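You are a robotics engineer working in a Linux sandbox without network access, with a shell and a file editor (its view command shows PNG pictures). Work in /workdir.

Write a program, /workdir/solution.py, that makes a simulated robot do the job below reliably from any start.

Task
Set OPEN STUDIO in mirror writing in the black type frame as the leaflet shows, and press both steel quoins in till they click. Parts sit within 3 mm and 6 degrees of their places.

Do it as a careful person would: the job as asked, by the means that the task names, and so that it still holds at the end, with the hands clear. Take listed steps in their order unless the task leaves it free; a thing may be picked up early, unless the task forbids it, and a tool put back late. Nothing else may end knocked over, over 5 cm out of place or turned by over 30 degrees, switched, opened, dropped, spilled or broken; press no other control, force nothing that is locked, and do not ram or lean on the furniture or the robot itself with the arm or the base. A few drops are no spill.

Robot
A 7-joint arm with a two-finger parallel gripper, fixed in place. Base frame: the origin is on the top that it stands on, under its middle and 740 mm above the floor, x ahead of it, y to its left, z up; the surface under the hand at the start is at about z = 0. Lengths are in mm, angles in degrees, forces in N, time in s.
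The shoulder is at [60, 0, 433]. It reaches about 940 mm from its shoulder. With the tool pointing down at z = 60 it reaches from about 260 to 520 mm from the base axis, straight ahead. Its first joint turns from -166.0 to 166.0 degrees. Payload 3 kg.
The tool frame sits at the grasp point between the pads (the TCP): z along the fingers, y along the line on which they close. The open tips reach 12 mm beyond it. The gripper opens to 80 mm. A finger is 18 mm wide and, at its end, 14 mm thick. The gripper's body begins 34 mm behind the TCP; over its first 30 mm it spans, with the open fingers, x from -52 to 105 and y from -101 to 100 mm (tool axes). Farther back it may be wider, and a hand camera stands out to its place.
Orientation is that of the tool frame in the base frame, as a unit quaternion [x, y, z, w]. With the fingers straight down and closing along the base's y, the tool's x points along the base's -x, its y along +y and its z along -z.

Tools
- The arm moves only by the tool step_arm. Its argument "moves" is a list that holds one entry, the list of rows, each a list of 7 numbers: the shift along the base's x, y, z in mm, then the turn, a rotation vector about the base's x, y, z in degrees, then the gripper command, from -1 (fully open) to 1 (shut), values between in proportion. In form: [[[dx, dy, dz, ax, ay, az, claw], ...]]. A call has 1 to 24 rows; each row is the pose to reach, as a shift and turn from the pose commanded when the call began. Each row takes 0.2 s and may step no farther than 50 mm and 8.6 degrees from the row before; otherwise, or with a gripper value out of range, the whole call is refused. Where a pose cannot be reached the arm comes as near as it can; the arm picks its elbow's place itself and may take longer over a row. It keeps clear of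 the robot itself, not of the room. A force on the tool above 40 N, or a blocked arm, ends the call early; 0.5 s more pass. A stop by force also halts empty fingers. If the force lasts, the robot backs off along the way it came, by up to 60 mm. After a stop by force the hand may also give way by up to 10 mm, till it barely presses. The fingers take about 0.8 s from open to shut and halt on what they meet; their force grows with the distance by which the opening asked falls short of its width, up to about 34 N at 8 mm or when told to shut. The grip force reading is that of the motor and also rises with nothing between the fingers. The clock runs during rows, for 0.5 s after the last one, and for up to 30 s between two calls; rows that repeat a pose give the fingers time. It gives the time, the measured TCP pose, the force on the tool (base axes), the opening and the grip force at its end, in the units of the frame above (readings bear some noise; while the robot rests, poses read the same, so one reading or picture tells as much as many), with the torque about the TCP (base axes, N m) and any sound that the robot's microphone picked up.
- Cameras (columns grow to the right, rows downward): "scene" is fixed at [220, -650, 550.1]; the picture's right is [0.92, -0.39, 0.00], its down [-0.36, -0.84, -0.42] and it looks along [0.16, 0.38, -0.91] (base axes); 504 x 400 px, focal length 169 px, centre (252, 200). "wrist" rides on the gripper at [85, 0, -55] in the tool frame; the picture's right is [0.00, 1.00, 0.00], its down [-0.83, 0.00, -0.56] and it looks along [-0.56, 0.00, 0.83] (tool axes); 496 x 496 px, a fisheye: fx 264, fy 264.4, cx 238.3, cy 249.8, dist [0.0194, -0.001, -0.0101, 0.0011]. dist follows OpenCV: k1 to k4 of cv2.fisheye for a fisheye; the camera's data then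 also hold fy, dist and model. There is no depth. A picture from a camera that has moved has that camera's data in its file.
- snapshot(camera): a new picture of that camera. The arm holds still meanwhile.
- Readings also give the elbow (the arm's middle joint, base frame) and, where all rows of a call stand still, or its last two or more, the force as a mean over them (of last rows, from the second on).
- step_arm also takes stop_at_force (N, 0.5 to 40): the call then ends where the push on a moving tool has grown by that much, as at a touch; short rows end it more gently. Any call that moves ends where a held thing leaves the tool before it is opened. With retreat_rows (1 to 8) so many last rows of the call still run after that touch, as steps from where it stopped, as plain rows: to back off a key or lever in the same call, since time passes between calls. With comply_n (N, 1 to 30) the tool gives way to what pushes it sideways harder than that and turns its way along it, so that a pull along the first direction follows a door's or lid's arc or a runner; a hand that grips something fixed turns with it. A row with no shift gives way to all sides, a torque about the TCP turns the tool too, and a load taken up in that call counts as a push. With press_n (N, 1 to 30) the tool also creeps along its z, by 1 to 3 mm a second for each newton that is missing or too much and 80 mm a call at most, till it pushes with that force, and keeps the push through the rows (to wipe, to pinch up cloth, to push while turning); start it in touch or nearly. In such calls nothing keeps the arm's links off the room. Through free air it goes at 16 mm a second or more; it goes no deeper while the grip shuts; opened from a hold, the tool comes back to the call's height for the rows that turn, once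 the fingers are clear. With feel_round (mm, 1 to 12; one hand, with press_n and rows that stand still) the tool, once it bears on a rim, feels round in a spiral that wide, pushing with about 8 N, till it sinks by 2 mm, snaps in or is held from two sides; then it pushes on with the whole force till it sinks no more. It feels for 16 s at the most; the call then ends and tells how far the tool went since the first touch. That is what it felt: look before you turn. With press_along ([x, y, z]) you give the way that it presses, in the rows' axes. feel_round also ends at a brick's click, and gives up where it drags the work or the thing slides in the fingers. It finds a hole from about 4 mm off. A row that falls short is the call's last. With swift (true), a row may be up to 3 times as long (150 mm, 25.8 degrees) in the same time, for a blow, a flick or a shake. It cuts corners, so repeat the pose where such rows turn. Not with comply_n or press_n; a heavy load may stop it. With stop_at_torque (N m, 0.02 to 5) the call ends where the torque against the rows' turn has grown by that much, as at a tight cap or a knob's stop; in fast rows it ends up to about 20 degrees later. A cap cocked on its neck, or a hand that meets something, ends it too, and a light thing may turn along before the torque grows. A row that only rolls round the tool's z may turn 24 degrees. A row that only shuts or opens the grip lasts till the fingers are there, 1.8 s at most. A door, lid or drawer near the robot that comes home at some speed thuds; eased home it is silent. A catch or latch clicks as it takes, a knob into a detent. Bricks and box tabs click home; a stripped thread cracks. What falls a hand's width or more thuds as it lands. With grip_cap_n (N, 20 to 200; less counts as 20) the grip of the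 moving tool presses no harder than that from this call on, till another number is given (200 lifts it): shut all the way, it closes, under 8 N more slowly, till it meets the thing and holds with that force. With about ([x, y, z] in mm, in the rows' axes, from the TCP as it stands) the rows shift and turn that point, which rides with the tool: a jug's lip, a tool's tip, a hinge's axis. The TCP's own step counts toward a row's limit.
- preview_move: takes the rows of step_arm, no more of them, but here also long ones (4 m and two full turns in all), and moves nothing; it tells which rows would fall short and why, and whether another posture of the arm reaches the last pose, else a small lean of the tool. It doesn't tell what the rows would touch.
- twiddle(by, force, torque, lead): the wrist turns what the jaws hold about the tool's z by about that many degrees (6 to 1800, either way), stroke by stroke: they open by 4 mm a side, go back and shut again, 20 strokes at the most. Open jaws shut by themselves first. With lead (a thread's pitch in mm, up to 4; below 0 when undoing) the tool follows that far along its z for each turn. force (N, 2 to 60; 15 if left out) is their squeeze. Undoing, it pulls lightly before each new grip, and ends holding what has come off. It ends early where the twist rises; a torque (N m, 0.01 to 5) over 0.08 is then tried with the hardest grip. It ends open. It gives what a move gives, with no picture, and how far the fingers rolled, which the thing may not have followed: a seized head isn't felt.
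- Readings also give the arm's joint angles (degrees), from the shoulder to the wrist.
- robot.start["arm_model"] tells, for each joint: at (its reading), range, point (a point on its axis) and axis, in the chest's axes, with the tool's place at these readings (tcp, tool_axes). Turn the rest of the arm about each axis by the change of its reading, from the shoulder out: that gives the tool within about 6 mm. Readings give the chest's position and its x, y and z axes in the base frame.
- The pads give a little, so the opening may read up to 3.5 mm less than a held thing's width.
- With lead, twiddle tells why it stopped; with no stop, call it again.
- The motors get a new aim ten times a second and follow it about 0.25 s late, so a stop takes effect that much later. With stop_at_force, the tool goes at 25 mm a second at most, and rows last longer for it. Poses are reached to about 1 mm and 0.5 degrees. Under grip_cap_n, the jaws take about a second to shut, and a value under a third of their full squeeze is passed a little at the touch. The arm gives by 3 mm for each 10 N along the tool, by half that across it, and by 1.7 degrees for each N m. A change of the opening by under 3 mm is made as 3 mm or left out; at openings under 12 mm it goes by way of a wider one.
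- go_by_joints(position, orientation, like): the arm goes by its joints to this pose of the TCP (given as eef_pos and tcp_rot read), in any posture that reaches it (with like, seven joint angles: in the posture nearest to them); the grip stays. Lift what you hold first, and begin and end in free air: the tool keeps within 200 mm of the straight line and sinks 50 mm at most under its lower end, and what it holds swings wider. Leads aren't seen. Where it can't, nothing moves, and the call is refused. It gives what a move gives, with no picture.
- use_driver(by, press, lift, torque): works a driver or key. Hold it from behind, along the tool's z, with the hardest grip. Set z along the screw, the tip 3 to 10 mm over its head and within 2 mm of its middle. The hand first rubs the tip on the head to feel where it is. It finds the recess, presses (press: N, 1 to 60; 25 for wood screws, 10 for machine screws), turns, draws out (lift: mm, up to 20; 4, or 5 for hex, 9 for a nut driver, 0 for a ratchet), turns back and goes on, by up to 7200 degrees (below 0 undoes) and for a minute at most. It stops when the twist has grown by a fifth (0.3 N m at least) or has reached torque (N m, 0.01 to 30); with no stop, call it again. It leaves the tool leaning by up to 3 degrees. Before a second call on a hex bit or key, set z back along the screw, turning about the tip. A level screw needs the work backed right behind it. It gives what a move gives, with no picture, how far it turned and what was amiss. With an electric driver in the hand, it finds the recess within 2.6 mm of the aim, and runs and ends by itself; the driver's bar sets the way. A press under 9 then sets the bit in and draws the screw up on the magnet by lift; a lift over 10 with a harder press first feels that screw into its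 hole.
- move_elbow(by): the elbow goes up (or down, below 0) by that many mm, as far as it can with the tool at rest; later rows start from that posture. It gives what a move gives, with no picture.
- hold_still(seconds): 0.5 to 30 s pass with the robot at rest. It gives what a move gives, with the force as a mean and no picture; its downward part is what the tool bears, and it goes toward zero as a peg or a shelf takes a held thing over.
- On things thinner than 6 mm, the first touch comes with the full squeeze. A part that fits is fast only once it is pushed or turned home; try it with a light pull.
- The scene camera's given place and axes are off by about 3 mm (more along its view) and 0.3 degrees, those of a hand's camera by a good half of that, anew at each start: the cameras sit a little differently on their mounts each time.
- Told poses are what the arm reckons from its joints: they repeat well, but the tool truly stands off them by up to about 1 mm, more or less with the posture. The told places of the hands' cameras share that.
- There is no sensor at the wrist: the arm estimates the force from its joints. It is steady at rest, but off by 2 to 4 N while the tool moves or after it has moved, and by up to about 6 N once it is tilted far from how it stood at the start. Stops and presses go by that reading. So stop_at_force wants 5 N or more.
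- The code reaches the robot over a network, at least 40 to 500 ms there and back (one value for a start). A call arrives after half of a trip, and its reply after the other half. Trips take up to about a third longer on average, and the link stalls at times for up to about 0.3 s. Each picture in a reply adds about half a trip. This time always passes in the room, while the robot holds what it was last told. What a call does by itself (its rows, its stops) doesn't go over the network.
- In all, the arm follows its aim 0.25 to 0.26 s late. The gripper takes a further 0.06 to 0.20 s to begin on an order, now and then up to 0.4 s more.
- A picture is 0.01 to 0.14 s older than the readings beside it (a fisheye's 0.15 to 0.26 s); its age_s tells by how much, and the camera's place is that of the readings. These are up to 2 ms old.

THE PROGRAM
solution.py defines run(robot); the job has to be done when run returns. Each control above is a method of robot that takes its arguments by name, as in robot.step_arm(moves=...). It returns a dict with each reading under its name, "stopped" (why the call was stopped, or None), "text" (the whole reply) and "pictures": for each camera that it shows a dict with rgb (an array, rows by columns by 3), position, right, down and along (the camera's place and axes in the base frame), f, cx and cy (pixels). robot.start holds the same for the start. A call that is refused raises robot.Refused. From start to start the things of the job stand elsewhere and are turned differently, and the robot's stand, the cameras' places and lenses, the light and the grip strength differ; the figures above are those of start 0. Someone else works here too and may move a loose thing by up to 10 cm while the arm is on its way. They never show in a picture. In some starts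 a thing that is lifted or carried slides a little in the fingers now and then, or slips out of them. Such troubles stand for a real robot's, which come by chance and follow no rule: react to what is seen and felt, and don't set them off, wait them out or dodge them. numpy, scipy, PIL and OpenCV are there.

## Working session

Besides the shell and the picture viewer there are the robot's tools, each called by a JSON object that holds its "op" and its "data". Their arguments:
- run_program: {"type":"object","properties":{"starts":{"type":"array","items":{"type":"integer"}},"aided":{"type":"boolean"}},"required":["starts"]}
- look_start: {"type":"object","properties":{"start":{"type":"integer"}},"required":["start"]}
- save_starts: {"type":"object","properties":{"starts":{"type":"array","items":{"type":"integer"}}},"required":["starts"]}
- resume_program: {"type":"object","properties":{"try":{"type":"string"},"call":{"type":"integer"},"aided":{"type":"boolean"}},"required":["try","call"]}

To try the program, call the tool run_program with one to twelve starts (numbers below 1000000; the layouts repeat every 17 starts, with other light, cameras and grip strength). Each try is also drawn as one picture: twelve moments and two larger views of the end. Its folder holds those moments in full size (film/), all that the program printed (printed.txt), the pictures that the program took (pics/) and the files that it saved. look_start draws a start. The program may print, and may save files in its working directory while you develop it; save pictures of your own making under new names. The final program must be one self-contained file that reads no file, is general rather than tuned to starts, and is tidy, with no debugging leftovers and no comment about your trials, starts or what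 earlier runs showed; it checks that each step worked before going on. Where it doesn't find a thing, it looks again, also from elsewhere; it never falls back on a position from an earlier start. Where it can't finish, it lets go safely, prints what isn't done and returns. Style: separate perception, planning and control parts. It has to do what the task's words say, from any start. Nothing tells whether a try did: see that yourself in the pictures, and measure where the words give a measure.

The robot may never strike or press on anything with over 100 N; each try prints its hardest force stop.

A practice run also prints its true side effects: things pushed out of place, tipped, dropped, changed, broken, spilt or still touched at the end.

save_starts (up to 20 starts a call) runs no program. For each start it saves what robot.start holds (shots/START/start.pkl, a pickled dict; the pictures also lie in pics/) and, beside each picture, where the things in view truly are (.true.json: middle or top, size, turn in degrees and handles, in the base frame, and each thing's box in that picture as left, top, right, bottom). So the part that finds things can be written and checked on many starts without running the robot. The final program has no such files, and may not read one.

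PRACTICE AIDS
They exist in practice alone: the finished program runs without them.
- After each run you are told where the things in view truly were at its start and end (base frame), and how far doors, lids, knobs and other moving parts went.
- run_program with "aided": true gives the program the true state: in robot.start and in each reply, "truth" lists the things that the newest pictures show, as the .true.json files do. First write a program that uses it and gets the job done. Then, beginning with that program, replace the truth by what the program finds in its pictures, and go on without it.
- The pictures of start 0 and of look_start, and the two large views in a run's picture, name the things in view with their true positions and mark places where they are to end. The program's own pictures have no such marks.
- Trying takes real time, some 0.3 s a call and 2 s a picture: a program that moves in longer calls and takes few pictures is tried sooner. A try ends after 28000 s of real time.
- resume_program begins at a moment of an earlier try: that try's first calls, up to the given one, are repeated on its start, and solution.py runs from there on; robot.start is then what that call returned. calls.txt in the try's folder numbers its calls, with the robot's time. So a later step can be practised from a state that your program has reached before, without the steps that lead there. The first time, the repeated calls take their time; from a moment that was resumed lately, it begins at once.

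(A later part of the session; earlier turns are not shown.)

```bash
cd /workdir; cat src/e_planning.py
```

```text
# ======================================================================================
# Planning: places, grips, landings and pushes
# ======================================================================================

HOVER, CARRY, NEAR = 45.0, 38.0, 29.0   # heights over the work: to look, to carry, to slow down
RELEASE = 6.0                           # how far the fingers open to let go
RAIL_OPENING = RAIL_WIDTH + 14          # the fingers' opening around a rail of the frame
NUDGE_OPENING = 36.0                    # their opening while one of them nudges a spacer
SHALLOW = {15.5: 1500, 17.3: 2500}      # fingertips that stay over a rail or a spacer, and the cost
LOWEST_CAMERA = 22.0                    # how far the hand can lean its camera toward the table


@dataclass(eq=False)
class Place:
    """Where a part belongs, in the frame's axes. It is let go one of `setbacks` behind that,
    where the fingers have room, and one of `drops` above the bed. The last block of a line has
    `play` between its neighbour and the rail. The other fields record the work done there."""
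    kind: str
    home: np.ndarray
    setbacks: tuple
    drops: tuple = (0,)
    play: float = 0.0
    steps: int = 0
    pushed: int = 0
    bumps: int = 0
    locked: bool = False


def lay_out():
    """All places in the leaflet's order, each line packed to the right and to the far rail."""
    places, y = [], FRAME_INNER[1]
    for letters, spacer in LINES:
        x = FRAME_INNER[0]
        for kind in letters:
            home = make_pose((x - SIZE[kind][0] / 2, y - BLOCK_DEPTH / 2, BED))
            places.append(Place(kind, home, (19, 25, 31, 36) if spacer == NARROW else (19, 21, 23)))
            x -= SIZE[kind][0]
        places[-1].play = x + FRAME_INNER[0]
        places[-1].setbacks += (46, 52, 58) if spacer == NARROW else ()
        y -= BLOCK_DEPTH + SIZE[spacer][1]
        home = make_pose((0, y + SIZE[spacer][1] / 2, BED))
        places.append(Place(spacer, home, (24, 32, 40, 48)) if spacer == NARROW else
                      Place(spacer, home, (2.5,), drops=(12.6, 14, 16)))
    middle = (y - FRAME_INNER[1]) / 2
    return places + [Place(QUOIN, make_pose((x, middle, BED)), (0.5, -0.3, 1.3, 0.3, -1, 2))
                     for x in (QUOIN_X, -QUOIN_X)]


def misplacement(bench, part, place):
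    """How far a part lies from a place, along the frame's axes, and by how much it is turned."""
    error = inverse(bench.frame @ place.home) @ part.pose
    return error[:3, 3], wrap(yaw_of(error), 180 if part.kind in REVERSIBLE else 360)


def is_home(bench, part, place):
    """Whether a part lies at a place. Until it has been pushed twice, it must lie very near."""
    (x, y, z), turn = misplacement(bench, part, place)
    slack = 4.0 if place.kind == QUOIN else (1.0, 1.5, 2.6)[min(place.pushed, 2)]
    return (part.kind == place.kind and abs(x + place.play / 2) < 3 and -slack < y < 4
            and abs(z) < 3 and abs(turn) < 4)


def is_done(bench, place):
    return (any(is_home(bench, part, place) for part in bench.parts)
            and (place.locked or place.kind != QUOIN))


def seat(bench, place):
    """Take the part that lies at a finished place to lie just so."""
    for part in bench.parts:
        if is_done(bench, place) and is_home(bench, part, place):
            flip = 180 * round(yaw_of(inverse(bench.frame) @ part.pose) / 180)
            part.pose = bench.frame @ place.home @ make_pose((-place.play / 2, 0, 0), flip)
            part.seated = True


def lined_up(bench, part, place):
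    """Whether a part lies behind its place so that a push may bring it there."""
    (x, y, z), turn = misplacement(bench, part, place)
    return (place.kind != QUOIN and place.pushed < 3 and abs(z) < 2 and abs(turn) < 8
            and -max(place.setbacks) - 6 < y < 4 and -3 < x + place.play / 2 < 4)


def shoving_axes(bench, part, place):
    """The frame's axes along which pushes may bring a block that cannot be gripped to its place:
    first on to the far side, which sets it square, then up to its neighbour."""
    (x, y, _), turn = misplacement(bench, part, place)
    near = part.kind in TYPE and abs(turn) < 30 and -BLOCK_DEPTH < min(x, y) and max(x, y) < 4
    return [axis for axis, due in ((1, y < -2 or abs(turn) > 4), (0, x < -2)) if near and due]


def part_for(bench, place, places):
    """The part to go on with for a place: one that is in the frame, else from the left first."""
    spare = [part for part in bench.parts if part.kind == place.kind
             and not any(is_home(bench, part, other) for other in places if other is not place)]
    return min(spare, default=None, key=lambda part: (not bench.in_frame(part.pose[:3, 3]),
                                                      distance(part.pose, bench.trays[0])))


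def in_the_way(bench, part, place, places):
    """The other parts in the frame that lie where a place is to be worked on, unless they belong
    there before it. Once a quoin is locked, nothing is taken out."""
    x, y, z = SIZE[place.kind] / 2
    zone = Boxes.spanning((-x - 12, x + 12, -y - max(place.setbacks) - 25, y, 0, z))
    earlier, locked = places[:places.index(place)], any(other.locked for other in places)
    return [other for other in bench.parts
            if not locked and other is not part and bench.in_frame(other.pose[:3, 3])
            and other.body().overlaps(zone.at(bench.frame @ place.home)).any()
            and not any(is_home(bench, other, filled) for filled in earlier)]


@dataclass
class Grip:
    """`hold` is the tool's pose in the part's axes, `closing` the axis that the fingers close
    along. Closing from `opening` draws the part by `drag` along the tool's y and turns it by
    `skew`. A leaning hand comes and goes straight from above or, if `slanting`, along its axis."""
    hold: np.ndarray
    closing: int
    width: float
    opening: float
    drag: float
    skew: float
    slanting: bool
    cost: float

    def at(self, pose):
        return pose @ make_pose(yaw=self.skew) @ self.hold @ make_pose((0, self.drag, 0))

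    def above(self, pose, height):
        at = self.at(pose)
        way = at[:3, 2] / at[2, 2] if self.slanting else np.array([0, 0, 1])
        return make_pose(height * way) @ at


def fingertip_pose(point, heading, lean):
    """The tool's pose with the fingertips over a point and their lowest edge at its height."""
    tilt = np.radians(abs(lean))
    pose = tool_pose(point, heading, lean)
    pose[:3, 3] += (*(-6 * pose[:2, 2]), FINGER_TIP * np.cos(tilt) + FINGER_HALF * np.sin(tilt))
    return pose


def setting_axis(kind):
    """The axis across which a part is held in the frame, where the fingers have room."""
    return 0 if kind == QUOIN else 1


@cache
def grips(kind, for_setting):
    """Ways to take a part, the plainest first. For setting it, the hand is upright and the
    fingers close where the frame has room for them."""
    size = SIZE[kind]
    heights = {3.5: 0, 8: 80, 12: 400} if kind in TYPE else {3.5: 0, 8: 80}
    if for_setting:
        axes, leans, skews = [setting_axis(kind)], (0, -15, 15, -30, 30), [0]
        heights = {WIDE: {11: 0}, QUOIN: {8: 0}}.get(kind, heights)
        shifts = (-3.5, 3.5) if kind == "I" else (0,)
    else:
        axes = [axis for axis in (0, 1) if size[axis] < 60]
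        leans, skews = (0, -15, 15, -30, -38, -44, -49), (0, -18, 18, -32, 32, -42, 42)
        shifts = (0, -30, 30, -56, 56) if kind in SPACERS else (0,)
        heights.update(SHALLOW if kind in TYPE else {})
    found = []
    for axis, side, lean, height, shift, skew, drag, play in product(
            axes, (0, 180), leans, heights, shifts, skews, (0, -6, 6, -12, 12), (7, 3)):
        slant = np.radians(abs(skew))
        span = size[axis] / np.cos(slant) + 2 * FINGER_HALF * np.tan(slant)
        on_faces = span * np.sin(slant) + 2 * FINGER_HALF * np.cos(slant) < size[1 - axis]
        opening = span + 2 * (abs(drag) + play)
        if opening <= FULL_OPENING and (not skew or on_faces and not drag and not shift):
            hold = fingertip_pose((shift, 0, height), side + 90 * (1 - axis), lean)
            cost = ((25 if for_setting else 8) * abs(lean) + heights[height] + 5 * abs(shift)
                    + 25 * abs(drag) + 25 * abs(skew) - 50 * play)
            found += [Grip(hold, axis, size[axis], opening, drag, skew, slanting, cost + slanting)
                      for slanting in {False, lean != 0}]
    return sorted(found, key=lambda grip: grip.cost)


def column(pose, height):
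    """Poses on the way straight up from a pose."""
    return np.array([raised(pose, z) for z in np.linspace(0, height, 4)])


def load_boxes(kind, hold):
    """A held part in the tool's axes, just clear of the surface that it stands on."""
    return solid(kind).at(inverse(hold) @ make_pose((0, 0, 0.8)))


def can_take(kind, pose, grip, obstacles, spare):
    way = np.array([grip.above(pose, height) for height in np.linspace(0, HOVER, 7)])
    return (clear(way, grip.opening, obstacles, spare)
            and clear(way, grip.width, obstacles, min(spare, SNUG), load_boxes(kind, grip.hold)))


def landing_way(place, setback, drop):
    """The way down to the bed, as x and z from the place. A block comes down beside its
    neighbour and slides up to it. The last of a line first does so above the rail, to make room,
    and sinks through the middle of its gap; from far behind, it lines up on the rail instead."""
    if place.kind not in TYPE:
        return [(0, NEAR), (0, drop)]
    middle = -place.play / 2
    if not place.play:
        return [(-4, NEAR), (-4, 1), (0.3, 1), (0, 0)]
    if setback > BLOCK_DEPTH:
        return [(2, NEAR), (2, 1), (-place.play - 0.3, 1), (middle - 0.3, 0)]
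    return [(-4, NEAR), (-4, 16), (0.3, 16), (middle, 16), (middle, 1), (0, 1), (middle / 3, 0)]


def pushes(bench, part, place, shift, turn=0.0, axis=1):
    """Pairs of tool poses at which the shut fingers begin and end the push, along one of the
    frame's axes, of a part that is so far off its place; those with the most room, or none."""
    facing = make_pose(yaw=0 if axis else -90)
    obstacles, goal = bench.obstacles(without=part), bench.frame @ place.home @ facing
    across, along = np.array(shift[:2]) @ facing[:2, :2]
    tips = (5, RAIL_TOP - BED + 1.5)[axis] if part.kind in TYPE else 8
    back, gap = -SIZE[part.kind][axis] / 2, max(2, 1 + 0.3 * abs(turn))
    ways = [[goal @ fingertip_pose((across, y + back - behind, tips), heading, lean)
             for y in (along - gap, 0.5)]
            for behind, headings, leans in ((FINGER_HALF, (90, 270), [0]),
                                            (FINGER_THICKNESS, (0, 180), (0, -15, 15, -30, 30)))
            for heading, lean in product(headings, leans)]
    for spare in (PLANNED, SNUG, TIGHT):
        free = [(start, end) for start, end in ways
                if clear(column(start, NEAR), 0, obstacles, spare)
                and clear(make_pose(-2.5 * goal[:3, 1]) @ end, 0, obstacles, min(spare, SNUG))]
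        if free:
            break
    return free


def usable_setbacks(bench, part, place):
    """The setbacks from which a part can be pushed on to its place; after a bump, the next
    one comes first."""
    usable = [setback for setback in place.setbacks if place.kind == QUOIN
              or pushes(bench, part, place, (-place.play / 2, -setback))]
    return list(np.roll(usable, -place.bumps))


def find_landing(bench, obstacles, place, hold, setbacks, spares):
    """Tool poses that set down a part held so, as near its place as the hand has room, or None."""
    closing, centred = setting_axis(place.kind), hold.copy()
    centred[closing, 3] = 0   # the pads centre a part; a seen offset is the arm's own error
    for drop, spare, setback in product(place.drops, spares, setbacks):
        way = [bench.frame @ place.home @ make_pose((x, -setback, z))
               for x, z in landing_way(place, setback, drop)]
        if clear(column(way[-1] @ centred, CARRY - drop), SIZE[place.kind][closing] + RELEASE,
                 obstacles, spare):
            return [pose @ hold for pose in way]
    return None


def holds_at_place(kind, hold):
    """The same hold with the part's axes either way round, where that makes no difference."""
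    return [make_pose(yaw=yaw) @ hold for yaw in ((0, 180) if kind in REVERSIBLE else (0,))]


def landing_grips(bench, part, place):
    """The grips with which a part can be set down for a place, each with its tool poses there."""
    obstacles, setbacks = bench.obstacles(without=part), usable_setbacks(bench, part, place)
    candidates = grips(part.kind, for_setting=True)
    holds = {grip.hold.tobytes(): grip.hold for grip in candidates}
    for spare in (PLANNED, SNUG):
        landings = {key: [way[-1] for either in holds_at_place(part.kind, hold) if
                          (way := find_landing(bench, obstacles, place, either, setbacks, [spare]))]
                    for key, hold in holds.items()}
        if any(landings.values()):
            break
    return [(grip, poses) for grip in candidates if (poses := landings[grip.hold.tobytes()])]


def cramped(bench, places, frame):
    """Whether the hand would lack room to fill all places with the frame at this pose."""
    filled = copy(bench)
    filled.frame, filled.parts = frame, []
    for place in places:
        part = Part(place.kind, frame @ place.home @ make_pose((-place.play / 2, 0, 0)))
        if not is_done(bench, place) and not landing_grips(filled, part, place):
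            return True
        filled.parts.append(part)
    return False


def slides(bench, places):
    """Pairs of tool poses between which the fingers, pinching a rail, slide the frame to where
    the hand has room; the shortest first."""
    around, obstacles = bench.surroundings(), bench.obstacles()
    a, b = FRAME_INNER + RAIL_WIDTH / 2
    pinches = [bench.frame @ fingertip_pose((x, y, BED + 3), heading + side, lean)
               for lean in (0, -15, 15) for side in (0, 180)
               for x, y, heading in ((0, b, 0), (0, -b, 0), (a, 0, 90), (-a, 0, 90))]
    pinches = [pinch for pinch in pinches
               if clear(column(pinch, HOVER), RAIL_OPENING, obstacles, PLANNED)]
    for length, heading in product(range(16, 113, 8), range(0, 360, 20)):
        way = make_pose(yaw=heading)[:3, 0]
        shifts = np.array([make_pose(gone * way) for gone in range(8, length + 1, 8)])
        if not fits(raised(shifts @ bench.frame, 1), FRAME_WALLS.grown((2, 2, 0)), around) or any(
                cramped(bench, places, shift @ bench.frame) for shift in shifts[-2:]):
            continue
        for pinch in pinches:
            if clear([*shifts @ pinch, *column(shifts[-1] @ pinch, HOVER)], RAIL_OPENING, around,
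                     PLANNED):
                yield pinch, shifts[-1] @ pinch


def setting_grips(kind, pose, landings, obstacles, current, spare):
    """Those of the landing grips that take a part at `pose`, the best first."""
    def cost(option):
        grip, poses = option
        at = grip.at(pose)
        return grip.cost + effort(current, at) / 3 + min(effort(at, landing) for landing in poses)

    return (grip for grip, _ in sorted(landings, key=cost)
            if can_take(kind, pose, grip, obstacles, spare))


def direct_grips(bench, part, place, current):
    """Grips that take a part where it lies and can set it at its place, the best first."""
    return setting_grips(part.kind, part.pose, landing_grips(bench, part, place),
                         bench.obstacles(without=part), current, PLANNED)


def fetching_grips(bench, part):
    """Any grips that take a part, the plainest first."""
    obstacles = bench.obstacles(without=part)
    ranked = sorted(grips(part.kind, for_setting=False),
                    key=lambda grip: grip.cost + strain(grip.at(part.pose)))
    return (grip for spare, grip in product((PLANNED, SNUG, TIGHT), ranked)
            if can_take(part.kind, part.pose, grip, obstacles, spare))


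def rescuing_grips(bench, part):
    """Grips that take a part which lies askew; first those that can well stand it upright."""
    size, obstacles, found = SIZE[part.kind], bench.obstacles(without=part), []
    shifts = (0, -30, 30, -60, 60) if part.kind in SPACERS else (0, -8, 8)
    for axis, side, lean, back, shift, play in product((0, 1), (0, 180), range(-45, 91, 5),
                                                       (0, 4, 8, 12, 15), shifts, (7, 4, 2)):
        middle = np.array([shift * axis, shift * (1 - axis), size[2] / 2])
        hold = tool_pose(middle, side + 90 * (1 - axis), lean) @ make_pose((0, 0, -back))
        at, opening = part.pose @ hold, size[axis] + 2 * play
        teeter = max(0, lean - LOWEST_CAMERA) / np.degrees(np.arctan2(size[1 - axis], size[2]))
        cost = (lean_of(at) ** 2 / 4 + strain(at) + 1500 * teeter ** 2 + 3 * abs(lean) + 20 * back
                + 800 * abs(shift) / size[1 - axis] - 50 * play)
        if opening <= FULL_OPENING:
            found.append(Grip(hold, axis, size[axis], opening, 0, 0, False, cost))
    found.sort(key=lambda grip: grip.cost)
    return (grip for spare, grip in product((PLANNED, TIGHT), found)
            if clear(column(grip.at(part.pose), HOVER), grip.opening, obstacles, spare)
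            and fits(raised(toppling_hold(part.kind, grip), -1), hand_boxes(0, PLANNED), TABLE))


def toppling_hold(kind, grip):
    """The tool's pose in the axes of the upright part at which to let it go. Where the hand
    cannot lean that far, the part is left on an edge, from which it topples onto its foot, or
    else back onto its side, but in the open."""
    toward = unit(grip.hold[:3, 0] * (1, 1, 0))
    excess = max(0.0, np.degrees(np.arcsin(-grip.hold[2, 0])) - LOWEST_CAMERA)
    edge = make_pose(-toward * SIZE[kind] / 2)
    return edge @ turned(excess * np.cross(toward, (0, 0, 1))) @ inverse(edge) @ grip.hold


def on_its_side(kind, width):
    """Whether the width in the fingers is that of the narrow spacer lying on its side."""
    return kind == NARROW and abs(width - SIZE[NARROW][2]) < 2


def ledges(bench):
    """Bars with a flat top, each as its pose and size: the wide spacer, then the frame's rails."""
    (a, b), (c, d) = FRAME_INNER + RAIL_WIDTH / 2, 2 * FRAME_OUTER
    return [(part.pose, SIZE[WIDE]) for part in bench.parts if part.kind == WIDE] + [
        (bench.frame @ make_pose((x, y, 0), yaw), (length, RAIL_WIDTH, RAIL_TOP))
        for x, y, yaw, length in ((0, -b, 0, c), (a, 0, 90, d), (-a, 0, 90, d))]


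def nudges(bench, part, hold):
    """Ways to give the held narrow spacer a quarter turn by nudging it off a ledge, beyond whose
    end it can be taken again: the tool poses before and after that, and where it then stands."""
    others = copy(bench)
    others.parts = [other for other in bench.parts if other is not part]
    obstacles, lying = others.obstacles(), solid(NARROW).grown((2, 3, -1))
    for berth, (ledge, (length, width, height)), inset, end, side, flip in product(
            (20, 6), ledges(bench), (39, 24), (-1, 1), (-1, 1), (0, 180)):
        stroke = (NUDGE_OPENING - SIZE[NARROW][2] + width) / 2 + 5
        laid, nudged, landed, beyond = (
            ledge @ make_pose((end * (length / 2 - inset), side * y, z), flip) for y, z in
            ((0, height), (stroke, height), (width / 2 + 9, 0), (width / 2 + 9 + berth, 0)))
        if (fits([laid, landed, beyond], lying, obstacles)
                and clear([*column(laid @ hold, CARRY), *column(nudged @ hold, HOVER)],
                          NUDGE_OPENING, obstacles, PLANNED)
                and any(fetching_grips(others, Part(NARROW, landed)))):
            yield laid @ hold, nudged @ hold, landed


def untried_first(part, options):
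    """Grips in their order, but those last that have already failed on this part."""
    def failures(grip):
        return sum(np.array_equal(grip.hold, hold) for hold in part.failed)

    return sorted(islice(options, 30), key=failures) if part.failed else options


def free_spots(bench, kind, obstacles, step, margin):
    """Poses on the trays, `step` apart, at which a part has a margin all round."""
    spots = range(-90, 91, step)
    poses = np.array([tray @ make_pose((x, y, TRAY_FLOOR), yaw)
                      for tray, x, y, yaw in product(bench.trays, spots, spots, range(0, 360, 30))])
    room = solid(kind).at(make_pose((0, 0, 1))).grown((margin, margin, 0))
    return poses[~room.at(poses).overlaps(obstacles)]


def resting_poses(bench, part, hold, width, place, current):
    """Free poses on the trays to put a held part down at, the nearest first. With a place, first
    come those from which it can well be set there."""
    obstacles = bench.obstacles(without=part)
    landings = [option for option in landing_grips(bench, part, place)
                if not option[0].drag] if place else []
    demands = [(30, 10, ROOMY), (30, 10, 2 * PLANNED), (15, 5, 2 * PLANNED)] if landings else []
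    for step, margin, spare in demands + [(30, 10, None), (15, 3, None)]:
        spots = free_spots(bench, part.kind, obstacles, step, margin)
        for pose in sorted(spots, key=lambda pose: effort(current, pose @ hold)):
            if clear(column(pose @ hold, CARRY), width + RELEASE, obstacles, PLANNED) and (
                    spare is None
                    or any(setting_grips(part.kind, pose, landings, obstacles, current, spare))):
                yield pose


def presses(bench, part, current):
    """Tool poses at which the shut fingers touch the middle of a quoin's top, the best first.
    Leaning, they do so with their lowest edge."""
    tops = [part.pose @ make_pose((0, 0, SIZE[QUOIN][2]), heading)
            @ fingertip_pose((np.sign(lean) * (FINGER_HALF - 1.5), 0, 0), 0, lean)
            for heading, lean in product(range(0, 360, 45), (0, -7, 7, -14, 14, -21, 21))]
    tops.sort(key=lambda top: effort(current, top) + 25 * lean_of(top))
    obstacles = bench.obstacles(without=part)
    return (top for spare, top in product((PLANNED, TIGHT), tops)
            if clear(column(raised(top, -1), NEAR), 0, obstacles, spare))
```

```bash
cd /workdir; cat src/d_planning.py src/f_control.py
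```

```text
# ======================================================================================
# Planning: reach and routes
# ======================================================================================

WRIST_BACK, WRIST_OFFSET = 207.0, 88.0   # from the TCP back to the wrist, and sideways to its joint
ARM_SPAN = (208.0, 708.0)                # from the shoulder to that joint
UPPER_ARM, FOREARM, FOREARM_CRANK = 326.6, 392.8, 12.1
LEAST_BEND = -30.0                       # between the forearm and the tool
TWIST_MIDDLE, TWIST_RANGE = -45.0, 170.0   # the last joint, helped by the elbow near its ends
# Room to spare: a plan has some, so that it outlasts a closer look; a guarded move needs less.
ROOMY, PLANNED, SNUG, TIGHT = 7.0, 1.2, 0.0, -1.5


def tool_pose(position, heading=0.0, lean=0.0):
    """Fingers down. At heading 0 they close along y, with the camera at -x; a lean turns the
    hand about the line of closing, camera side down."""
    return make_pose(position, heading) @ turned((0, -lean, 0)) @ np.diag([-1.0, 1, -1, 1])


def lean_of(pose):
    """The angle between the fingers and straight down."""
    return np.degrees(np.arctan2(np.hypot(*pose[:2, 2]), -pose[2, 2]))


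def wrist_of(poses):
    return poses[..., :3, 3] - WRIST_BACK * poses[..., :3, 2] - SHOULDER


def bearing_of(poses):
    wrist = wrist_of(poses)
    return np.degrees(np.arctan2(wrist[..., 1], wrist[..., 0]))


def twist_of(poses):
    """About how far the last joint stands from the middle of its range."""
    heading = np.degrees(np.arctan2(-poses[..., 0, 1], poses[..., 1, 1]))
    return wrap(bearing_of(poses) - heading - TWIST_MIDDLE)


def in_reach(poses, spare=0.0):
    """Whether the arm reaches each pose, with `spare` mm and twice as many degrees to spare.
    With nothing to spare, the wrist may have to turn over."""
    wrist, along = wrist_of(poses), poses[..., :3, 2]
    level = unit(wrist * (1, 1, 0))
    ahead = np.sum(level * along, -1)
    joint = wrist - WRIST_OFFSET * unit(level - along * ahead[..., None])
    span = np.linalg.norm(joint, axis=-1)
    cosine = (span ** 2 + FOREARM ** 2 - UPPER_ARM ** 2) / (2 * span * FOREARM)
    bend = np.degrees(np.arcsin(joint[..., 2] / span) - np.arccos(np.clip(cosine, -1, 1))
                      - np.arctan2(along[..., 2], ahead)) - FOREARM_CRANK
    return ((span > ARM_SPAN[0] + spare) & (span < ARM_SPAN[1] - spare)
            & (abs(twist_of(poses)) < TWIST_RANGE - 2 * spare)
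            & ((bend > LEAST_BEND) | (spare <= 0)))


def strain(pose):
    """A cost for a last joint that is near an end of its range."""
    return 10 * max(0.0, abs(twist_of(pose)) - 145)


def effort(start, end):
    """A cost for going from one pose to another."""
    return (np.linalg.norm(end[:3, 3] - start[:3, 3]) + abs(twist_of(end) - twist_of(start))
            + strain(end))


def glide(start, end, step, turn=7.5):
    """Evenly spaced poses on the straight way to `end`, turning within the last joint's range."""
    swing = wrap(bearing_of(end) - bearing_of(start)) - (twist_of(end) - twist_of(start))
    tip = rotvec_of(inverse(make_pose(yaw=swing) @ start) @ end)
    shift = end[:3, 3] - start[:3, 3]
    count = int(max(np.linalg.norm(shift) / step, (abs(swing) + np.linalg.norm(tip)) / turn)) + 1
    shares = np.arange(1, count + 1)[:, None] / count
    poses = np.tile(np.eye(4), (count, 1, 1))
    poses[:, :3, 3] = start[:3, 3] + shares * shift
    poses[:, :3, :3] = (Rotation.from_rotvec(shares * (0, 0, swing), degrees=True).as_matrix()
                        @ start[:3, :3]
                        @ Rotation.from_rotvec(shares * tip, degrees=True).as_matrix())
    return poses


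@cache
def hand_boxes(opening, spare):
    return (PALM + CAMERA_BODY).grown(2 + spare) + finger_boxes(opening).grown(0.4 + spare / 2)


def clear(poses, opening, obstacles, spare, load=Boxes()):
    """Whether the arm reaches all these poses with hand and load (in the tool's axes) touching
    nothing, with that much room to spare."""
    poses, body = np.reshape(poses, (-1, 4, 4)), hand_boxes(opening, spare) + load
    return in_reach(poses, spare).all() and fits(poses, body, obstacles)


def fits(poses, body, obstacles):
    return not body.at(poses).overlaps(obstacles).any()


def routes(start, end, opening, load, obstacles):
    """Free routes as lists of corners, the best first: straight if that will do, else stepping
    aside or up at either end. The long leg keeps a wider berth than those steps."""
    close, wide = hand_boxes(opening, TIGHT - 1) + load, hand_boxes(opening, ROOMY) + load.grown(3)
    slack = next((slack for slack in (10, 25, 50) if in_reach(start, 5 - slack)), 100)

    def free(a, b, body):
        poses = glide(a, b, 10, 5)
        return in_reach(poses, -slack).all() and fits(poses, body, obstacles)

    if free(start, end, close if effort(start, end) < 25 else wide):
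        yield [end]
    asides = [np.zeros(2)] + [reach * make_pose(yaw=yaw)[:2, 0]
                              for reach in (30, 80, 160) for yaw in range(0, 360, 45)]
    for climb in (0, 25, 80, 160):
        level = max(start[2, 3], end[2, 3]) + climb
        firsts, lasts = ([step for step in (make_pose((*aside, level - pose[2, 3])) @ pose
                                            for aside in asides)
                          if in_reach(step) and fits(step, wide, obstacles)
                          and free(pose, step, close)]
                         for pose in (start, end))
        pairs = sorted(product(firsts, lasts), key=lambda pair: distance(start, pair[0])
                       + distance(*pair) + distance(pair[1], end))
        for first, last in pairs:
            if free(first, last, wide):
                yield [first, last, end]
                break


def polar_pose(bearing, reach, height, twist):
    """An upright tool pose at some bearing and reach from the shoulder."""
    position = apply(make_pose(SHOULDER, bearing), (reach, 0, height - SHOULDER[2]))
    return tool_pose(position, bearing - TWIST_MIDDLE - twist)


def lookouts(current):
    """High tool poses from which the hand camera looks outward, the nearest first."""
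    middle = 0.7 * bearing_of(current)
    return [polar_pose(bearing, 440, 400, -TWIST_MIDDLE)
            for bearing in sorted(range(-100, 101, 40), key=lambda bearing: abs(bearing - middle))]


def ways_round_mast(current):
    """Routes that free a forearm which is hooked round the mast on the robot's stand: on to the
    back, in over the shoulder, and out to the front."""
    for back, reach in product((185, 210), (140, 100)):
        outside = np.linspace((bearing_of(current), twist_of(current)), (back, 0), 5)
        yield ([polar_pose(bearing, 500, 400, twist) for bearing, twist in outside]
               + [polar_pose(bearing, reach, 580, 0) for bearing in (back, 130, 70)]
               + [polar_pose(70, 440, 400, 0)])


def havens(current, goal, obstacles):
    """Pairs of tool poses with wide room all round, between which the arm can change its
    posture: one low enough for a wrist that is turned over, and one turned as the goal is."""
    pairs = [(polar_pose(bearing_of(current) + swing, reach, height, twist_of(current) + turn),
              polar_pose(bearing_of(current) + swing, reach, 230, twist_of(goal)))
             for swing, reach, height, turn
             in product(range(-60, 61, 20), (330, 380), (130, 170), (0, -30, 30))]
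    return sorted((pair for pair in pairs if fits(pair, hand_boxes(FULL_OPENING, 90), obstacles)),
                  key=lambda pair: effort(current, pair[0]))


def plain_posture(pose):
    """Rough joint angles for a pose, with the elbow up and the wrist the right way round."""
    return [float(bearing_of(pose)), 0, 0, 150, 0, 30, float(TWIST_MIDDLE + twist_of(pose))]


def viewpoints(point, height, current):
    """Tool poses from which the hand camera looks down on a point, the best first."""
    poses = [tool_pose((point[0] + x, point[1] + y, height), heading)
             for x, y, heading in product(*[(0, -60, 60, -130, 130)] * 2, range(0, 360, 30))]
    around = np.array([(point[0] + x, point[1] + y, 10) for x, y in product((-25, 25), repeat=2)])

    def cost(pose):
        middle = apply(pose, CAMERA_OFFSET - (0.3 * height, 0, 0))
        hidden = STAND.hide(apply(pose, CAMERA_OFFSET), around).sum()
        return 3 * np.hypot(*(middle - point)[:2]) + 250 * hidden + effort(current, pose) / 2

    return sorted((pose for pose in poses if in_reach(pose)), key=cost)


# ======================================================================================
# Control: the arm
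# ======================================================================================

class Trouble(Exception):
    """A step did not work."""


class Missing(Trouble):
    """A part is nowhere to be seen."""


class Arm:
    """Moves the tool along poses and keeps the latest readings. The rows of a call count from
    the commanded pose, `aim`; the joints stick a little, so the measured one scatters about it."""
    ROWS = 20

    def __init__(self, robot):
        self.robot = robot
        self.mount, self.gain = np.zeros(6), np.ones(3)
        self.clicked, self.pose = False, None
        self.read(robot.start)
        self.aim, self.claw = self.pose, -1.0

    def read(self, reply):
        self.reply, self.came_from = reply, self.pose
        self.pose = make_pose(reply["eef_pos"])
        self.pose[:3, :3] = Rotation.from_quat(reply["tcp_rot"]).as_matrix()
        self.opening = reply["gripper_width"]
        self.clicked |= any(sound in str(reply.get("heard")) for sound in ("snap", "click"))

    def rows(self, poses):
        turns = rotvec_of(poses[:, :3, :3] @ self.aim[:3, :3].T)
        for before, turn in zip(turns, turns[1:]):   # keep the sense of a turn beyond a half
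            if np.linalg.norm(turn - before) > 180:
                turn -= 360 * unit(turn)
        claws = np.full((len(poses), 1), self.claw)
        return [np.hstack([poses[:, :3, 3] - self.aim[:3, 3], turns, claws]).tolist()]

    def follow(self, poses, **guard):
        """Go through poses that lie a row apart. Gives whether the arm came through."""
        for first in range(0, len(poses), self.ROWS):
            chunk = np.array(poses[first:first + self.ROWS])
            self.read(self.robot.step_arm(moves=self.rows(chunk), **guard))
            error = inverse(chunk[-1]) @ self.pose
            if (self.reply["stopped"] or np.linalg.norm(error[:3, 3]) > 5
                    or np.linalg.norm(rotvec_of(error)) > 1.5):
                self.aim = self.pose
                return False
            trust = 0.25 if np.linalg.norm(chunk[-1, :3, 3] - self.aim[:3, 3]) > 10 else 0.0
            self.aim = chunk[-1] @ turned(trust * rotvec_of(error), trust * error[:3, 3])
        return True

    def legs(self, corners, step, turn=7.5):
        return [glide(a, b, step, turn) for a, b in zip([self.aim, *corners], corners)]

    def move(self, *corners, step=40, **guard):
        """Go straight from corner to corner, with a short rest at each."""
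        return self.follow([pose for leg in self.legs(corners, step) for pose in (*leg, leg[-1])],
                           **guard)

    def can_follow(self, corners):
        rows = self.rows(np.concatenate(self.legs(corners, 400, 100)))
        return not self.robot.preview_move(moves=rows).get("would fall short")

    def raise_elbow(self):
        """Turning the tool swings the elbow aside; bring it back over the line of the arm."""
        bearing = make_pose(SHOULDER, bearing_of(self.pose))
        if abs(apply(inverse(bearing), self.reply["elbow"])[1]) > 25:
            self.read(self.robot.move_elbow(by=300))

    def contorted(self):
        """Whether the upper arm or the forearm has rolled over, as a long turn may make it."""
        return max(abs(self.reply["joint angles"][joint]) for joint in (2, 4)) > 115

    def change_posture(self, pose):
        """Swing by the joints to a pose in the plain posture, if the arm can."""
        with suppress(self.robot.Refused):
            self.read(self.robot.go_by_joints(
                position=pose[:3, 3].tolist(), like=plain_posture(pose),
                orientation=Rotation.from_matrix(pose[:3, :3]).as_quat().tolist()))
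            self.aim = self.pose

    def set_opening(self, opening):
        self.claw = float(np.clip(1 - 2 * opening / FULL_OPENING, -1, 1))
        self.follow([self.aim] * 2)

    def look(self, spare=0.0):
        """A picture from the hand camera. The hand is masked, but for `spare` mm at the pads."""
        picture = self.robot.snapshot(camera="wrist")["pictures"]["wrist"]
        hand = (PALM + finger_boxes(self.opening + 2 * spare)).grown(1.5).at(self.pose)
        return View(picture, self.mount, hand, self.gain)
```

```bash
cd /workdir; cat dev/ed.py dev/build.py dev/mk.sh; sed -n 1,40p dev/p1.py; echo ----; cat dev/hooks.py; echo ----; cat dev/st.py; ls dev
```

```text
class F:
    def __init__(s,p): s.p='/workdir/'+p; s.s=open(s.p).read()
    def __enter__(s): return s
    def __call__(s,a,b):
        assert s.s.count(a)>=1,(s.p,a); s.s=s.s.replace(a,b)
    def between(s,a,b,new):
        i=s.s.index(a); j=s.s.index(b,i) if b else len(s.s); s.s=s.s[:i]+new+s.s[j:]
    def __exit__(s,t,*a):
        if t is None: open(s.p,'w').write(s.s)
import sys,glob
src=''.join(open(f).read() for f in sorted(glob.glob('/workdir/src/*.py')))
for t in sys.argv[1:]: src+='\n\n'+open(t).read()
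open('/workdir/solution.py','w').write(src)
compile(src,'solution.py','exec'); print(len(src.splitlines()),'lines')
#!/bin/bash
# mk.sh first last [wild]: both cores, print only the noteworthy
export OMP_NUM_THREADS=1; m=$(( ($1+$2)/2 ))
timeout 560 python3 /workdir/dev/mock.py $1 $m $3 > /tmp/m1.txt 2>&1 &
timeout 560 python3 /workdir/dev/mock.py $((m+1)) $2 $3 > /tmp/m2.txt 2>&1; wait
cat /tmp/m1.txt /tmp/m2.txt > /tmp/m.txt; grep -v " OK$" /tmp/m.txt | cut -c1-240 | head -12; echo "$(grep -c ' OK' /tmp/m.txt) ok of $(grep -c '^[0-9]* L' /tmp/m.txt)"
exec(open('/workdir/dev/lib.py').read())
def layout(s):
    T=[]
    for c in('scene','wrist'):
        for t in json.load(open(f'/workdir/shots/{s}/pics/000_{c}.true.json'))['things']:
            if not any(u['name']==t['name'] and u['centre']==t['centre'] for u in T): T.append(t)
    P=tparts(T); g=lambda k:[p for p in P if p.kind==k][0]
    q=g(QUOIN); P.append(Part(QUOIN,q.pose@make_pose((90,0,0))))
    n=g('N').pose; t1=make_pose((*n[:2,3],0),yaw_of(n)+5)@make_pose((-5,-80,0)); t2=raised(g(NARROW).pose,-5.3)@make_pose((26,22,0))
    F=[t for t in T if t['name']=='type frame'][0]
    mid=between([t1,t2]); mid=make_pose(mid[:3,3],round(yaw_of(mid)/45)*45)
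    B=Bench([t1,t2],mid@make_pose((-30,148,0)),make_pose((*F['centre'][:2],0),F['yaw'])); B.parts=P
    return B
if __name__=='__main__':
  for s in range(17):
    B=layout(s); cur=tool_pose((*B.frame[:2,3],90)); out=[]; t0=time.time(); done=[]
    for place in lay_out():
        part=min((p for p in B.parts if p.kind==place.kind and p not in done),key=lambda p:distance(p.pose,B.trays[0]))
        g=next(setting_grips(B,part,part.pose,place,cur),None); note=''
        if g is None:
            f=next(fetching_grips(B,part),None)
            if f is None: note='NOFETCH'
            else:
                r=next(resting_poses(B,part,f.hold,f.width,place,f.at(part.pose)),None)
                note='fetch(l%.0f,d%d,s%d,a%d)'%(np.degrees(np.arccos(-f.hold[2,2])),f.drag,f.skew,f.closing)
                if r is None: note+='NOREST'
                else: part.pose=r; g=next(setting_grips(B,part,part.pose,place,cur),None)
        if g:
            if g.drag: note+='d%d'%g.drag
            if g.hold[2,2]>-.99: note+='L%.0f'%np.degrees(np.arccos(-g.hold[2,2]))
            if g.hold[2,3]>21 and place.kind not in (WIDE,QUOIN): note+='h%d'%(g.hold[2,3]-12)
            sb=[round(-(inverse(B.frame@place.home)@x[-1]@inverse(h))[1,3]) for x,h in ((find_landing(B,part,place,h),h) for h in holds_at_place(part.kind,g.hold)) if x][0]
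            if sb>19 and place.kind!=NARROW: note+='sb%d'%sb
            part.pose=B.frame@place.home@make_pose((0,-sb,0))
            if place.kind!=QUOIN and not pushes(B,part,place,cur): note+='NOPUSH'
        part.pose=B.frame@place.home; done.append(part)
        if note: out.append(place.kind[:6]+':'+note)
    print(s,round(time.time()-t0,1),*out)
----
import pickle,time,traceback,sys
np.set_printoptions(suppress=True,linewidth=250,precision=2)
_f=open("dev.txt","w"); LOG=[]; JOB=[None]; NCALL=[0]
def note(*a): _f.write(" ".join(map(str,a))+"\n"); _f.flush()
f3=lambda M:'(%.1f,%.1f,%.1f|%.1f)'%(*M[:3,3],yaw_of(M))
f6=lambda M:'(%.1f,%.1f,%.1f|%.1f,%.1f,%.1f)'%(*M[:3,3],*rotvec_of(M))
v3=lambda p:'%.1f,%.1f,%.1f'%tuple(p)
KNOWN=('stopped','text','clock','eef_pos','tcp_rot','wrist_force','wrist_torque','gripper_width','grasp_force','joint angles','elbow','truth','pictures','chest position','chest axes',"joints allow a turn about the tool's z of",'mean force','stops so far')
class Spy:
    def __init__(s,r): s._r=r; s.start=r.start; s.Refused=r.Refused
    def __getattr__(s,n):
        def call(**k):
            r=getattr(s._r,n)(**k); NCALL[0]+=1; j=JOB[0]
            if n=='snapshot':
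                b=j.bench
                LOG.append(dict(n=NCALL[0],tag=sys._getframe(2).f_code.co_name+'/'+sys._getframe(3).f_code.co_name,pic=r['pictures'][k['camera']],pose=j.arm.pose,w=j.arm.opening,truth=r.get('truth'),mount=j.arm.mount,gain=j.arm.gain,
                    held=j.held and (j.held.kind,j.hold,j.grip.closing),grip=j.held and vars(j.grip),places=[(p.pushed,p.locked) for p in j.places],
                    bench=b and dict(trays=b.trays,leaflet=b.leaflet,frame=b.frame,parts=[(p.kind,p.pose,p.quality) for p in b.parts])))
                note(NCALL[0],' snap',len(LOG)-1,LOG[-1]['tag'])
            elif n=='preview_move':
                if r.get('would fall short'): note(NCALL[0],' PREVIEW',r['text'][:400].replace('\n',' '))
            else:
                p=np.array(r['eef_pos']); F=np.array(r['wrist_force']); w=''
                if j.bench is not None:
                    q=apply(inverse(j.bench.frame),p)
                    if np.hypot(*q[:2])<130: p=q; F=j.bench.frame[:3,:3].T@F; w='F'
                fr=sys._getframe(1)
                while not isinstance(fr.f_locals.get('self'),Job) and fr.f_back: fr=fr.f_back
                extra={a:b for a,b in r.items() if a not in KNOWN and not a.startswith('stopped in') and n!='move_elbow'}
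                st=(r['stopped'] or '').replace("the force on the tool changed by as much as was asked; the commanded pose now lies on the row's line, as far along as the tool got",'GUARD')
                note(NCALL[0],' %.0fs'%r['clock'],fr.f_code.co_name if n=='step_arm' else n,w+v3(p),'f',v3(F),'w',r['gripper_width'],st and 'STOP '+st,extra and 'EXTRA '+str(extra) or '',np.round(r['joint angles']).astype(int).tolist() if fr.f_code.co_name in('travel','go') else '')
            return r
        return call
def _wrap(obj,name,show):
    old=obj[name] if isinstance(obj,dict) else getattr(obj,name)
    def new(*a,**k):
        r=old(*a,**k); show(r,*a,**k); return r
    obj.__setitem__(name,new) if isinstance(obj,dict) else setattr(obj,name,new)
def _held(r,v,kind,g,c):
    e=inverse(g)@r.pose; note('   SLID' if np.linalg.norm(e[:3,3])>2 or np.linalg.norm(rotvec_of(e))>2.5 or r.agreeing<.6 else '   held',kind,f6(e),'%.2f'%r.agreeing)
_wrap(globals(),'fit_held',_held)
_wrap(globals(),'calibrate_mount',lambda r,v,f:note('   mount',r[0],f3(r[1]),'%.2f'%r[2],len(v)))
_wrap(globals(),'find_leaflet',lambda r,*a:note('   leaflet',f3(r.pose),'%.2f'%r.support))
_wrap(globals(),'find_frame',lambda r,*a:note('   frame',f3(r.pose),'%.2f'%r.support))
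_wrap(Bench,'discover',lambda r,b,v,k:note('   discover missing',b.missing()))
_wrap(Bench,'forget',lambda r,b,p:note('   FORGET',p.kind,f3(p.pose)))
_wrap(Trouble,'__init__',lambda r,t,*a:note('TROUBLE',*a))
_mf=Bench.move_frame
def _move_frame(b,pose):
    e=inverse(b.frame)@pose
    if np.hypot(*e[:2,3])>1.2 or abs(yaw_of(e))>.5: note('   FRAMEMOVED',f3(e))
    _mf(b,pose)
Bench.move_frame=_move_frame
_rv=Bench.review
def _review(b,v,*a):
    old={p:p.pose for p in b.parts}; r=_rv(b,v,*a)
    note('   review',' '.join(p.kind[:2]+('F'+f3(inverse(b.frame)@p.pose) if b.in_frame(p.pose[:3,3]) else f3(inverse(old[p])@p.pose)) for p in r if distance(p.pose,JOB[0].arm.pose)<45 or distance(p.pose,old[p])>2)); return r
Bench.review=_review
_adv=Job.advance
def _advance(j,place):
    if place.steps==1: note('== place',j.places.index(place),place.kind,f3(place.home))
    _adv(j,place)
Job.advance=_advance
_ap=Job.approach
def _approach(j,part,o):
    g=_ap(j,part,o)
    if g: note('   grip',part.kind,'lean %.0f drag %d skew %d axis %d h %.0f'%(np.degrees(np.arccos(min(1,-g.hold[2,2]))),g.drag,g.skew,g.closing,g.hold[2,3]))
    return g
Job.approach=_approach
_init=Job.__init__
def _jinit(j,robot):
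    JOB[0]=j; _init(j,Spy(robot))
    if 'ST' in globals():
        b=ST['bench']; a=j.arm; a.mount=ST['mount']; a.gain=ST.get('gain',np.array([.96,.99,1.05]))
        j.bench=Bench(b['trays'],b['leaflet'],b['frame']); j.bench.parts=[Part(*p) for p in b['parts']]
        a.claw=1.0 if ST['held'] or ST['w']<1 else 1-ST['w']/40; j.survey=lambda:None
        for p,(n,k) in zip(j.places,ST.get('places',[(1,False)]*11)): p.pushed,p.locked=n,k
        if ST['held']:
            kind,j.hold,c=ST['held']; j.held=min((p for p in j.bench.parts if p.kind==kind),key=lambda p:distance(p.pose,a.pose))
            j.grip=Grip(**ST['grip']) if ST.get('grip') else grips(kind,True)[0]
Job.__init__=_jinit
_run=run
def run(robot):
    try: _run(robot)
    except Exception: note('CRASH',traceback.format_exc())
    finally:
        j=JOB[0]
        if j.bench: note('END',*['%s%s'%(p.kind[:2],f3(inverse(j.bench.frame)@p.pose)) for p in j.bench.parts])
        pickle.dump(LOG,open('log.pkl','wb'))
----
from numpy import array,float32
ST={'mount': array([ 0.752906, -1.273582,  1.491916, -0.172068,  0.032101,  0.053943]), 'gain': array([0.951164, 1.006881, 1.046583], dtype=float32), 'held': None, 'w': 48.0, 'bench': {'trays': [array([[  0.999987,  -0.005096,   0.000014, 197.750994],
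       [  0.005096,   0.999987,  -0.000006, 314.666672],
       [ -0.000014,   0.000006,   1.      ,   0.010261],
       [  0.      ,   0.      ,   0.      ,   1.      ]]), array([[  0.999986,  -0.005247,  -0.000013, 726.525235],
       [  0.005247,   0.999986,  -0.000007, 317.456621],
       [  0.000013,   0.000007,   1.      ,   0.010518],
       [  0.      ,   0.      ,   0.      ,   1.      ]])], 'leaflet': array([[  0.999669,  -0.025733,  -0.      , 440.758043],
       [  0.025733,   0.999669,  -0.000001, 470.131954],
       [  0.      ,   0.000001,   1.      ,   0.011679],
       [  0.      ,   0.      ,   0.      ,   1.      ]]), 'frame': array([[ -0.94815 ,  -0.317822,   0.      , 467.834137],
       [  0.317822,  -0.94815 ,   0.      , 340.852751],
       [  0.      ,   0.      ,   1.      ,   0.000774],
       [  0.      ,   0.      ,   0.      ,   1.      ]]), 'parts': [('wide spacer', array([[  0.999997,  -0.002537,   0.      , 706.057487],
       [  0.002537,   0.999997,   0.      , 346.50999 ],
       [  0.      ,   0.      ,   1.      ,   5.3     ],
       [  0.      ,   0.      ,   0.      ,   1.      ]]), 0.9937303457175884), ('leaf', array([[ -0.946236,  -0.323476,   0.      , 387.446721],
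       [  0.323476,  -0.946236,   0.      , 317.49506 ],
       [  0.      ,   0.      ,   1.      ,   3.      ],
       [  0.      ,   0.      ,   0.      ,   1.      ]]), float(0.9416669676343696)), ('quoin', array([[  0.999917,  -0.012913,   0.      , 651.329911],
       [  0.012913,   0.999917,   0.      , 401.698335],
       [  0.      ,   0.      ,   1.      ,   5.3     ],
       [  0.      ,   0.      ,   0.      ,   1.      ]]), float(0.9313370476885232)), ('leaf', array([[ -0.951737,  -0.306914,   0.      , 516.352958],
       [  0.306914,  -0.951737,   0.      , 274.320891],
       [  0.      ,   0.      ,   1.      ,   3.      ],
       [  0.      ,   0.      ,   0.      ,   1.      ]]), float(0.9242204073044323)), ('O', array([[  0.998149,   0.060811,   0.      , 787.236371],
       [ -0.060811,   0.998149,   0.      , 248.238442],
       [  0.      ,   0.      ,   1.      ,   5.3     ],
       [  0.      ,   0.      ,   0.      ,   1.      ]]), float(0.9211474932758041)), ('O', array([[ -0.950317,  -0.311284,   0.      , 413.338057],
       [  0.311284,  -0.950317,   0.      , 308.963894],
       [  0.      ,   0.      ,   1.      ,   3.      ],
       [  0.      ,   0.      ,   0.      ,   1.      ]]), float(0.9061432865420735)), ('T', array([[ -0.950953,  -0.309335,   0.      , 436.407888],
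       [  0.309335,  -0.950953,   0.      , 377.843161],
       [  0.      ,   0.      ,   1.      ,   3.      ],
       [  0.      ,   0.      ,   0.      ,   1.      ]]), float(0.8973861333180837)), ('I', array([[ -0.982151,  -0.188096,   0.      , 175.91013 ],
       [  0.188096,  -0.982151,   0.      , 229.871636],
       [  0.      ,   0.      ,   1.      ,   5.3     ],
       [  0.      ,   0.      ,   0.      ,   1.      ]]), float(0.8940270243181947)), ('U', array([[  0.999895,  -0.014521,   0.      , 700.843175],
       [  0.014521,   0.999895,   0.      , 230.983689],
       [  0.      ,   0.      ,   1.      ,   5.3     ],
       [  0.      ,   0.      ,   0.      ,   1.      ]]), float(0.893173635121622)), ('D', array([[  0.999697,  -0.024619,   0.      , 120.431947],
       [  0.024619,   0.999697,   0.      , 396.161339],
       [  0.      ,   0.      ,   1.      ,   5.3     ],
       [  0.      ,   0.      ,   0.      ,   1.      ]]), float(0.8721969626671957)), ('quoin', array([[  0.99999 ,  -0.004553,   0.      , 741.207012],
       [  0.004553,   0.99999 ,   0.      , 401.851357],
       [  0.      ,   0.      ,   1.      ,   5.3     ],
       [  0.      ,   0.      ,   0.      ,   1.      ]]), float(0.8614597458237007)), ('N', array([[ -0.950626,  -0.310338,   0.      , 489.172011],
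       [  0.310338,  -0.950626,   0.      , 282.723378],
       [  0.      ,   0.      ,   1.      ,   3.      ],
       [  0.      ,   0.      ,   0.      ,   1.      ]]), float(0.8091022413231983)), ('S', array([[ -0.944361,  -0.328911,   0.      , 466.608599],
       [  0.328911,  -0.944361,   0.      , 364.45019 ],
       [  0.      ,   0.      ,   1.      ,   3.      ],
       [  0.      ,   0.      ,   0.      ,   1.      ]]), float(0.8060195654877477)), ('P', array([[ -0.943159,  -0.332341,   0.      , 440.834518],
       [  0.332341,  -0.943159,   0.      , 299.998668],
       [  0.      ,   0.      ,   1.      ,   3.      ],
       [  0.      ,   0.      ,   0.      ,   1.      ]]), float(0.7526720847997043)), ('narrow spacer', array([[ -0.94854 ,  -0.316656,   0.      , 459.220684],
       [  0.316656,  -0.94854 ,   0.      , 321.489792],
       [  0.      ,   0.      ,   1.      ,   3.      ],
       [  0.      ,   0.      ,   0.      ,   1.      ]]), 0.7510931738258774), ('E', array([[ -0.951043,  -0.309059,   0.      , 462.689037],
       [  0.309059,  -0.951043,   0.      , 291.516448],
       [  0.      ,   0.      ,   1.      ,   3.      ],
       [  0.      ,   0.      ,   0.      ,   1.      ]]), float(0.7504076477352277))]}, 'places': [(2, False), (2, False), (2, False), (2, False), (2, False), (2, False), (2, False)]}
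build.py
cal0.npy
cam.py
cover.py
d1.py
d2.py
d3.py
d4.py
d5.py
d6.py
e1.py
e2.py
e3.py
e4.py
e5.py
ed.py
f1.py
f2.py
f3.py
f4.py
gl.pkl
glyphs.pkl
h1.py
h2.py
h3.py
h4.py
h5.py
h6.py
hooks.py
hv.py
j5.py
lib.py
m1.py
m2.py
m3.py
m4.py
m5.py
m6.py
m7.py
m8.py
m9.py
meas.py
mk.sh
mkst.py
mock.py
mv.py
n1.py
o2.py
p1.py
q9.py
replay.py
s1.py
st.pkl
st.py
sum.py
t1.py
t10.py
t2.py
t9.py
u1.py
u10.py
u11.py
u12.py
u13.py
u2.py
u3.py
u4.py
u5.py
u6.py
u7.py
u8.py
u9.py
x1.py
x2.py
x_awk.py
x_cfg.py
x_collect.py
x_drop.py
x_exp.py
x_high.py
x_res.py
x_scene.py
x_side.py
x_slide.py
x_slide2.py
x_survey.py
```

```bash
cd /workdir; grep -l "slipped out" runs/*/printed.txt | while read f; do echo "$(dirname $f | cut -d/ -f2): $(grep 'slipped out' $f | sed 's/Trying again, as the //; s/ part slipped out.//' | tr '\n' ',') -> $(tail -1 $f | cut -c1-50)"; done | tail -50
```

```text
024_start108: Stopped: the I part could not be set: the I, -> Not done: I, O, wide spacer, quoin, quoin
033_start270: leaf, -> OPEN STUDIO is set and both quoins have clicked.
033_start271: narrow spacer, -> Not done: narrow spacer, S, T, U, D, I, O, wide sp
033_start273: leaf,leaf, -> OPEN STUDIO is set and both quoins have clicked.
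037_start319: quoin, -> OPEN STUDIO is set and both quoins have clicked.
037_start322: quoin, -> OPEN STUDIO is set and both quoins have clicked.
037_start334: I,O, -> OPEN STUDIO is set and both quoins have clicked.
050_start541: O,E, -> OPEN STUDIO is set and both quoins have clicked.
052_start338: O, -> OPEN STUDIO is set and both quoins have clicked.
052_start346: E, -> OPEN STUDIO is set and both quoins have clicked.
052_start348: S, -> OPEN STUDIO is set and both quoins have clicked.
052_start349: leaf,quoin, -> OPEN STUDIO is set and both quoins have clicked.
055_start343: O, -> OPEN STUDIO is set and both quoins have clicked.
055_start366: narrow spacer, -> OPEN STUDIO is set and both quoins have clicked.
055_start367: quoin, -> OPEN STUDIO is set and both quoins have clicked.
056_start368: leaf, -> Not done: leaf, O, P, E, N, leaf, narrow spacer, S
056_start378: D, -> OPEN STUDIO is set and both quoins have clicked.
056_start382: T, -> Not done: T, U, D, I, O, wide spacer, quoin, quoin
062_start804: leaf, -> OPEN STUDIO is set and both quoins have clicked.
062_start806: O, -> OPEN STUDIO is set and both quoins have clicked.
062_start807: P, -> OPEN STUDIO is set and both quoins have clicked.
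062_start809: T, -> Not done: S, T, U, D, I, O, wide spacer, quoin, qu
062_start810: quoin, -> OPEN STUDIO is set and both quoins have clicked.
065_start814: N, -> OPEN STUDIO is set and both quoins have clicked.
065_start816: E, -> OPEN STUDIO is set and both quoins have clicked.
065_start819: T, -> Not done: T, U, D, I, O, wide spacer, quoin, quoin
065_start824: I, -> OPEN STUDIO is set and both quoins have clicked.
065_start827: P,T, -> OPEN STUDIO is set and both quoins have clicked.
```

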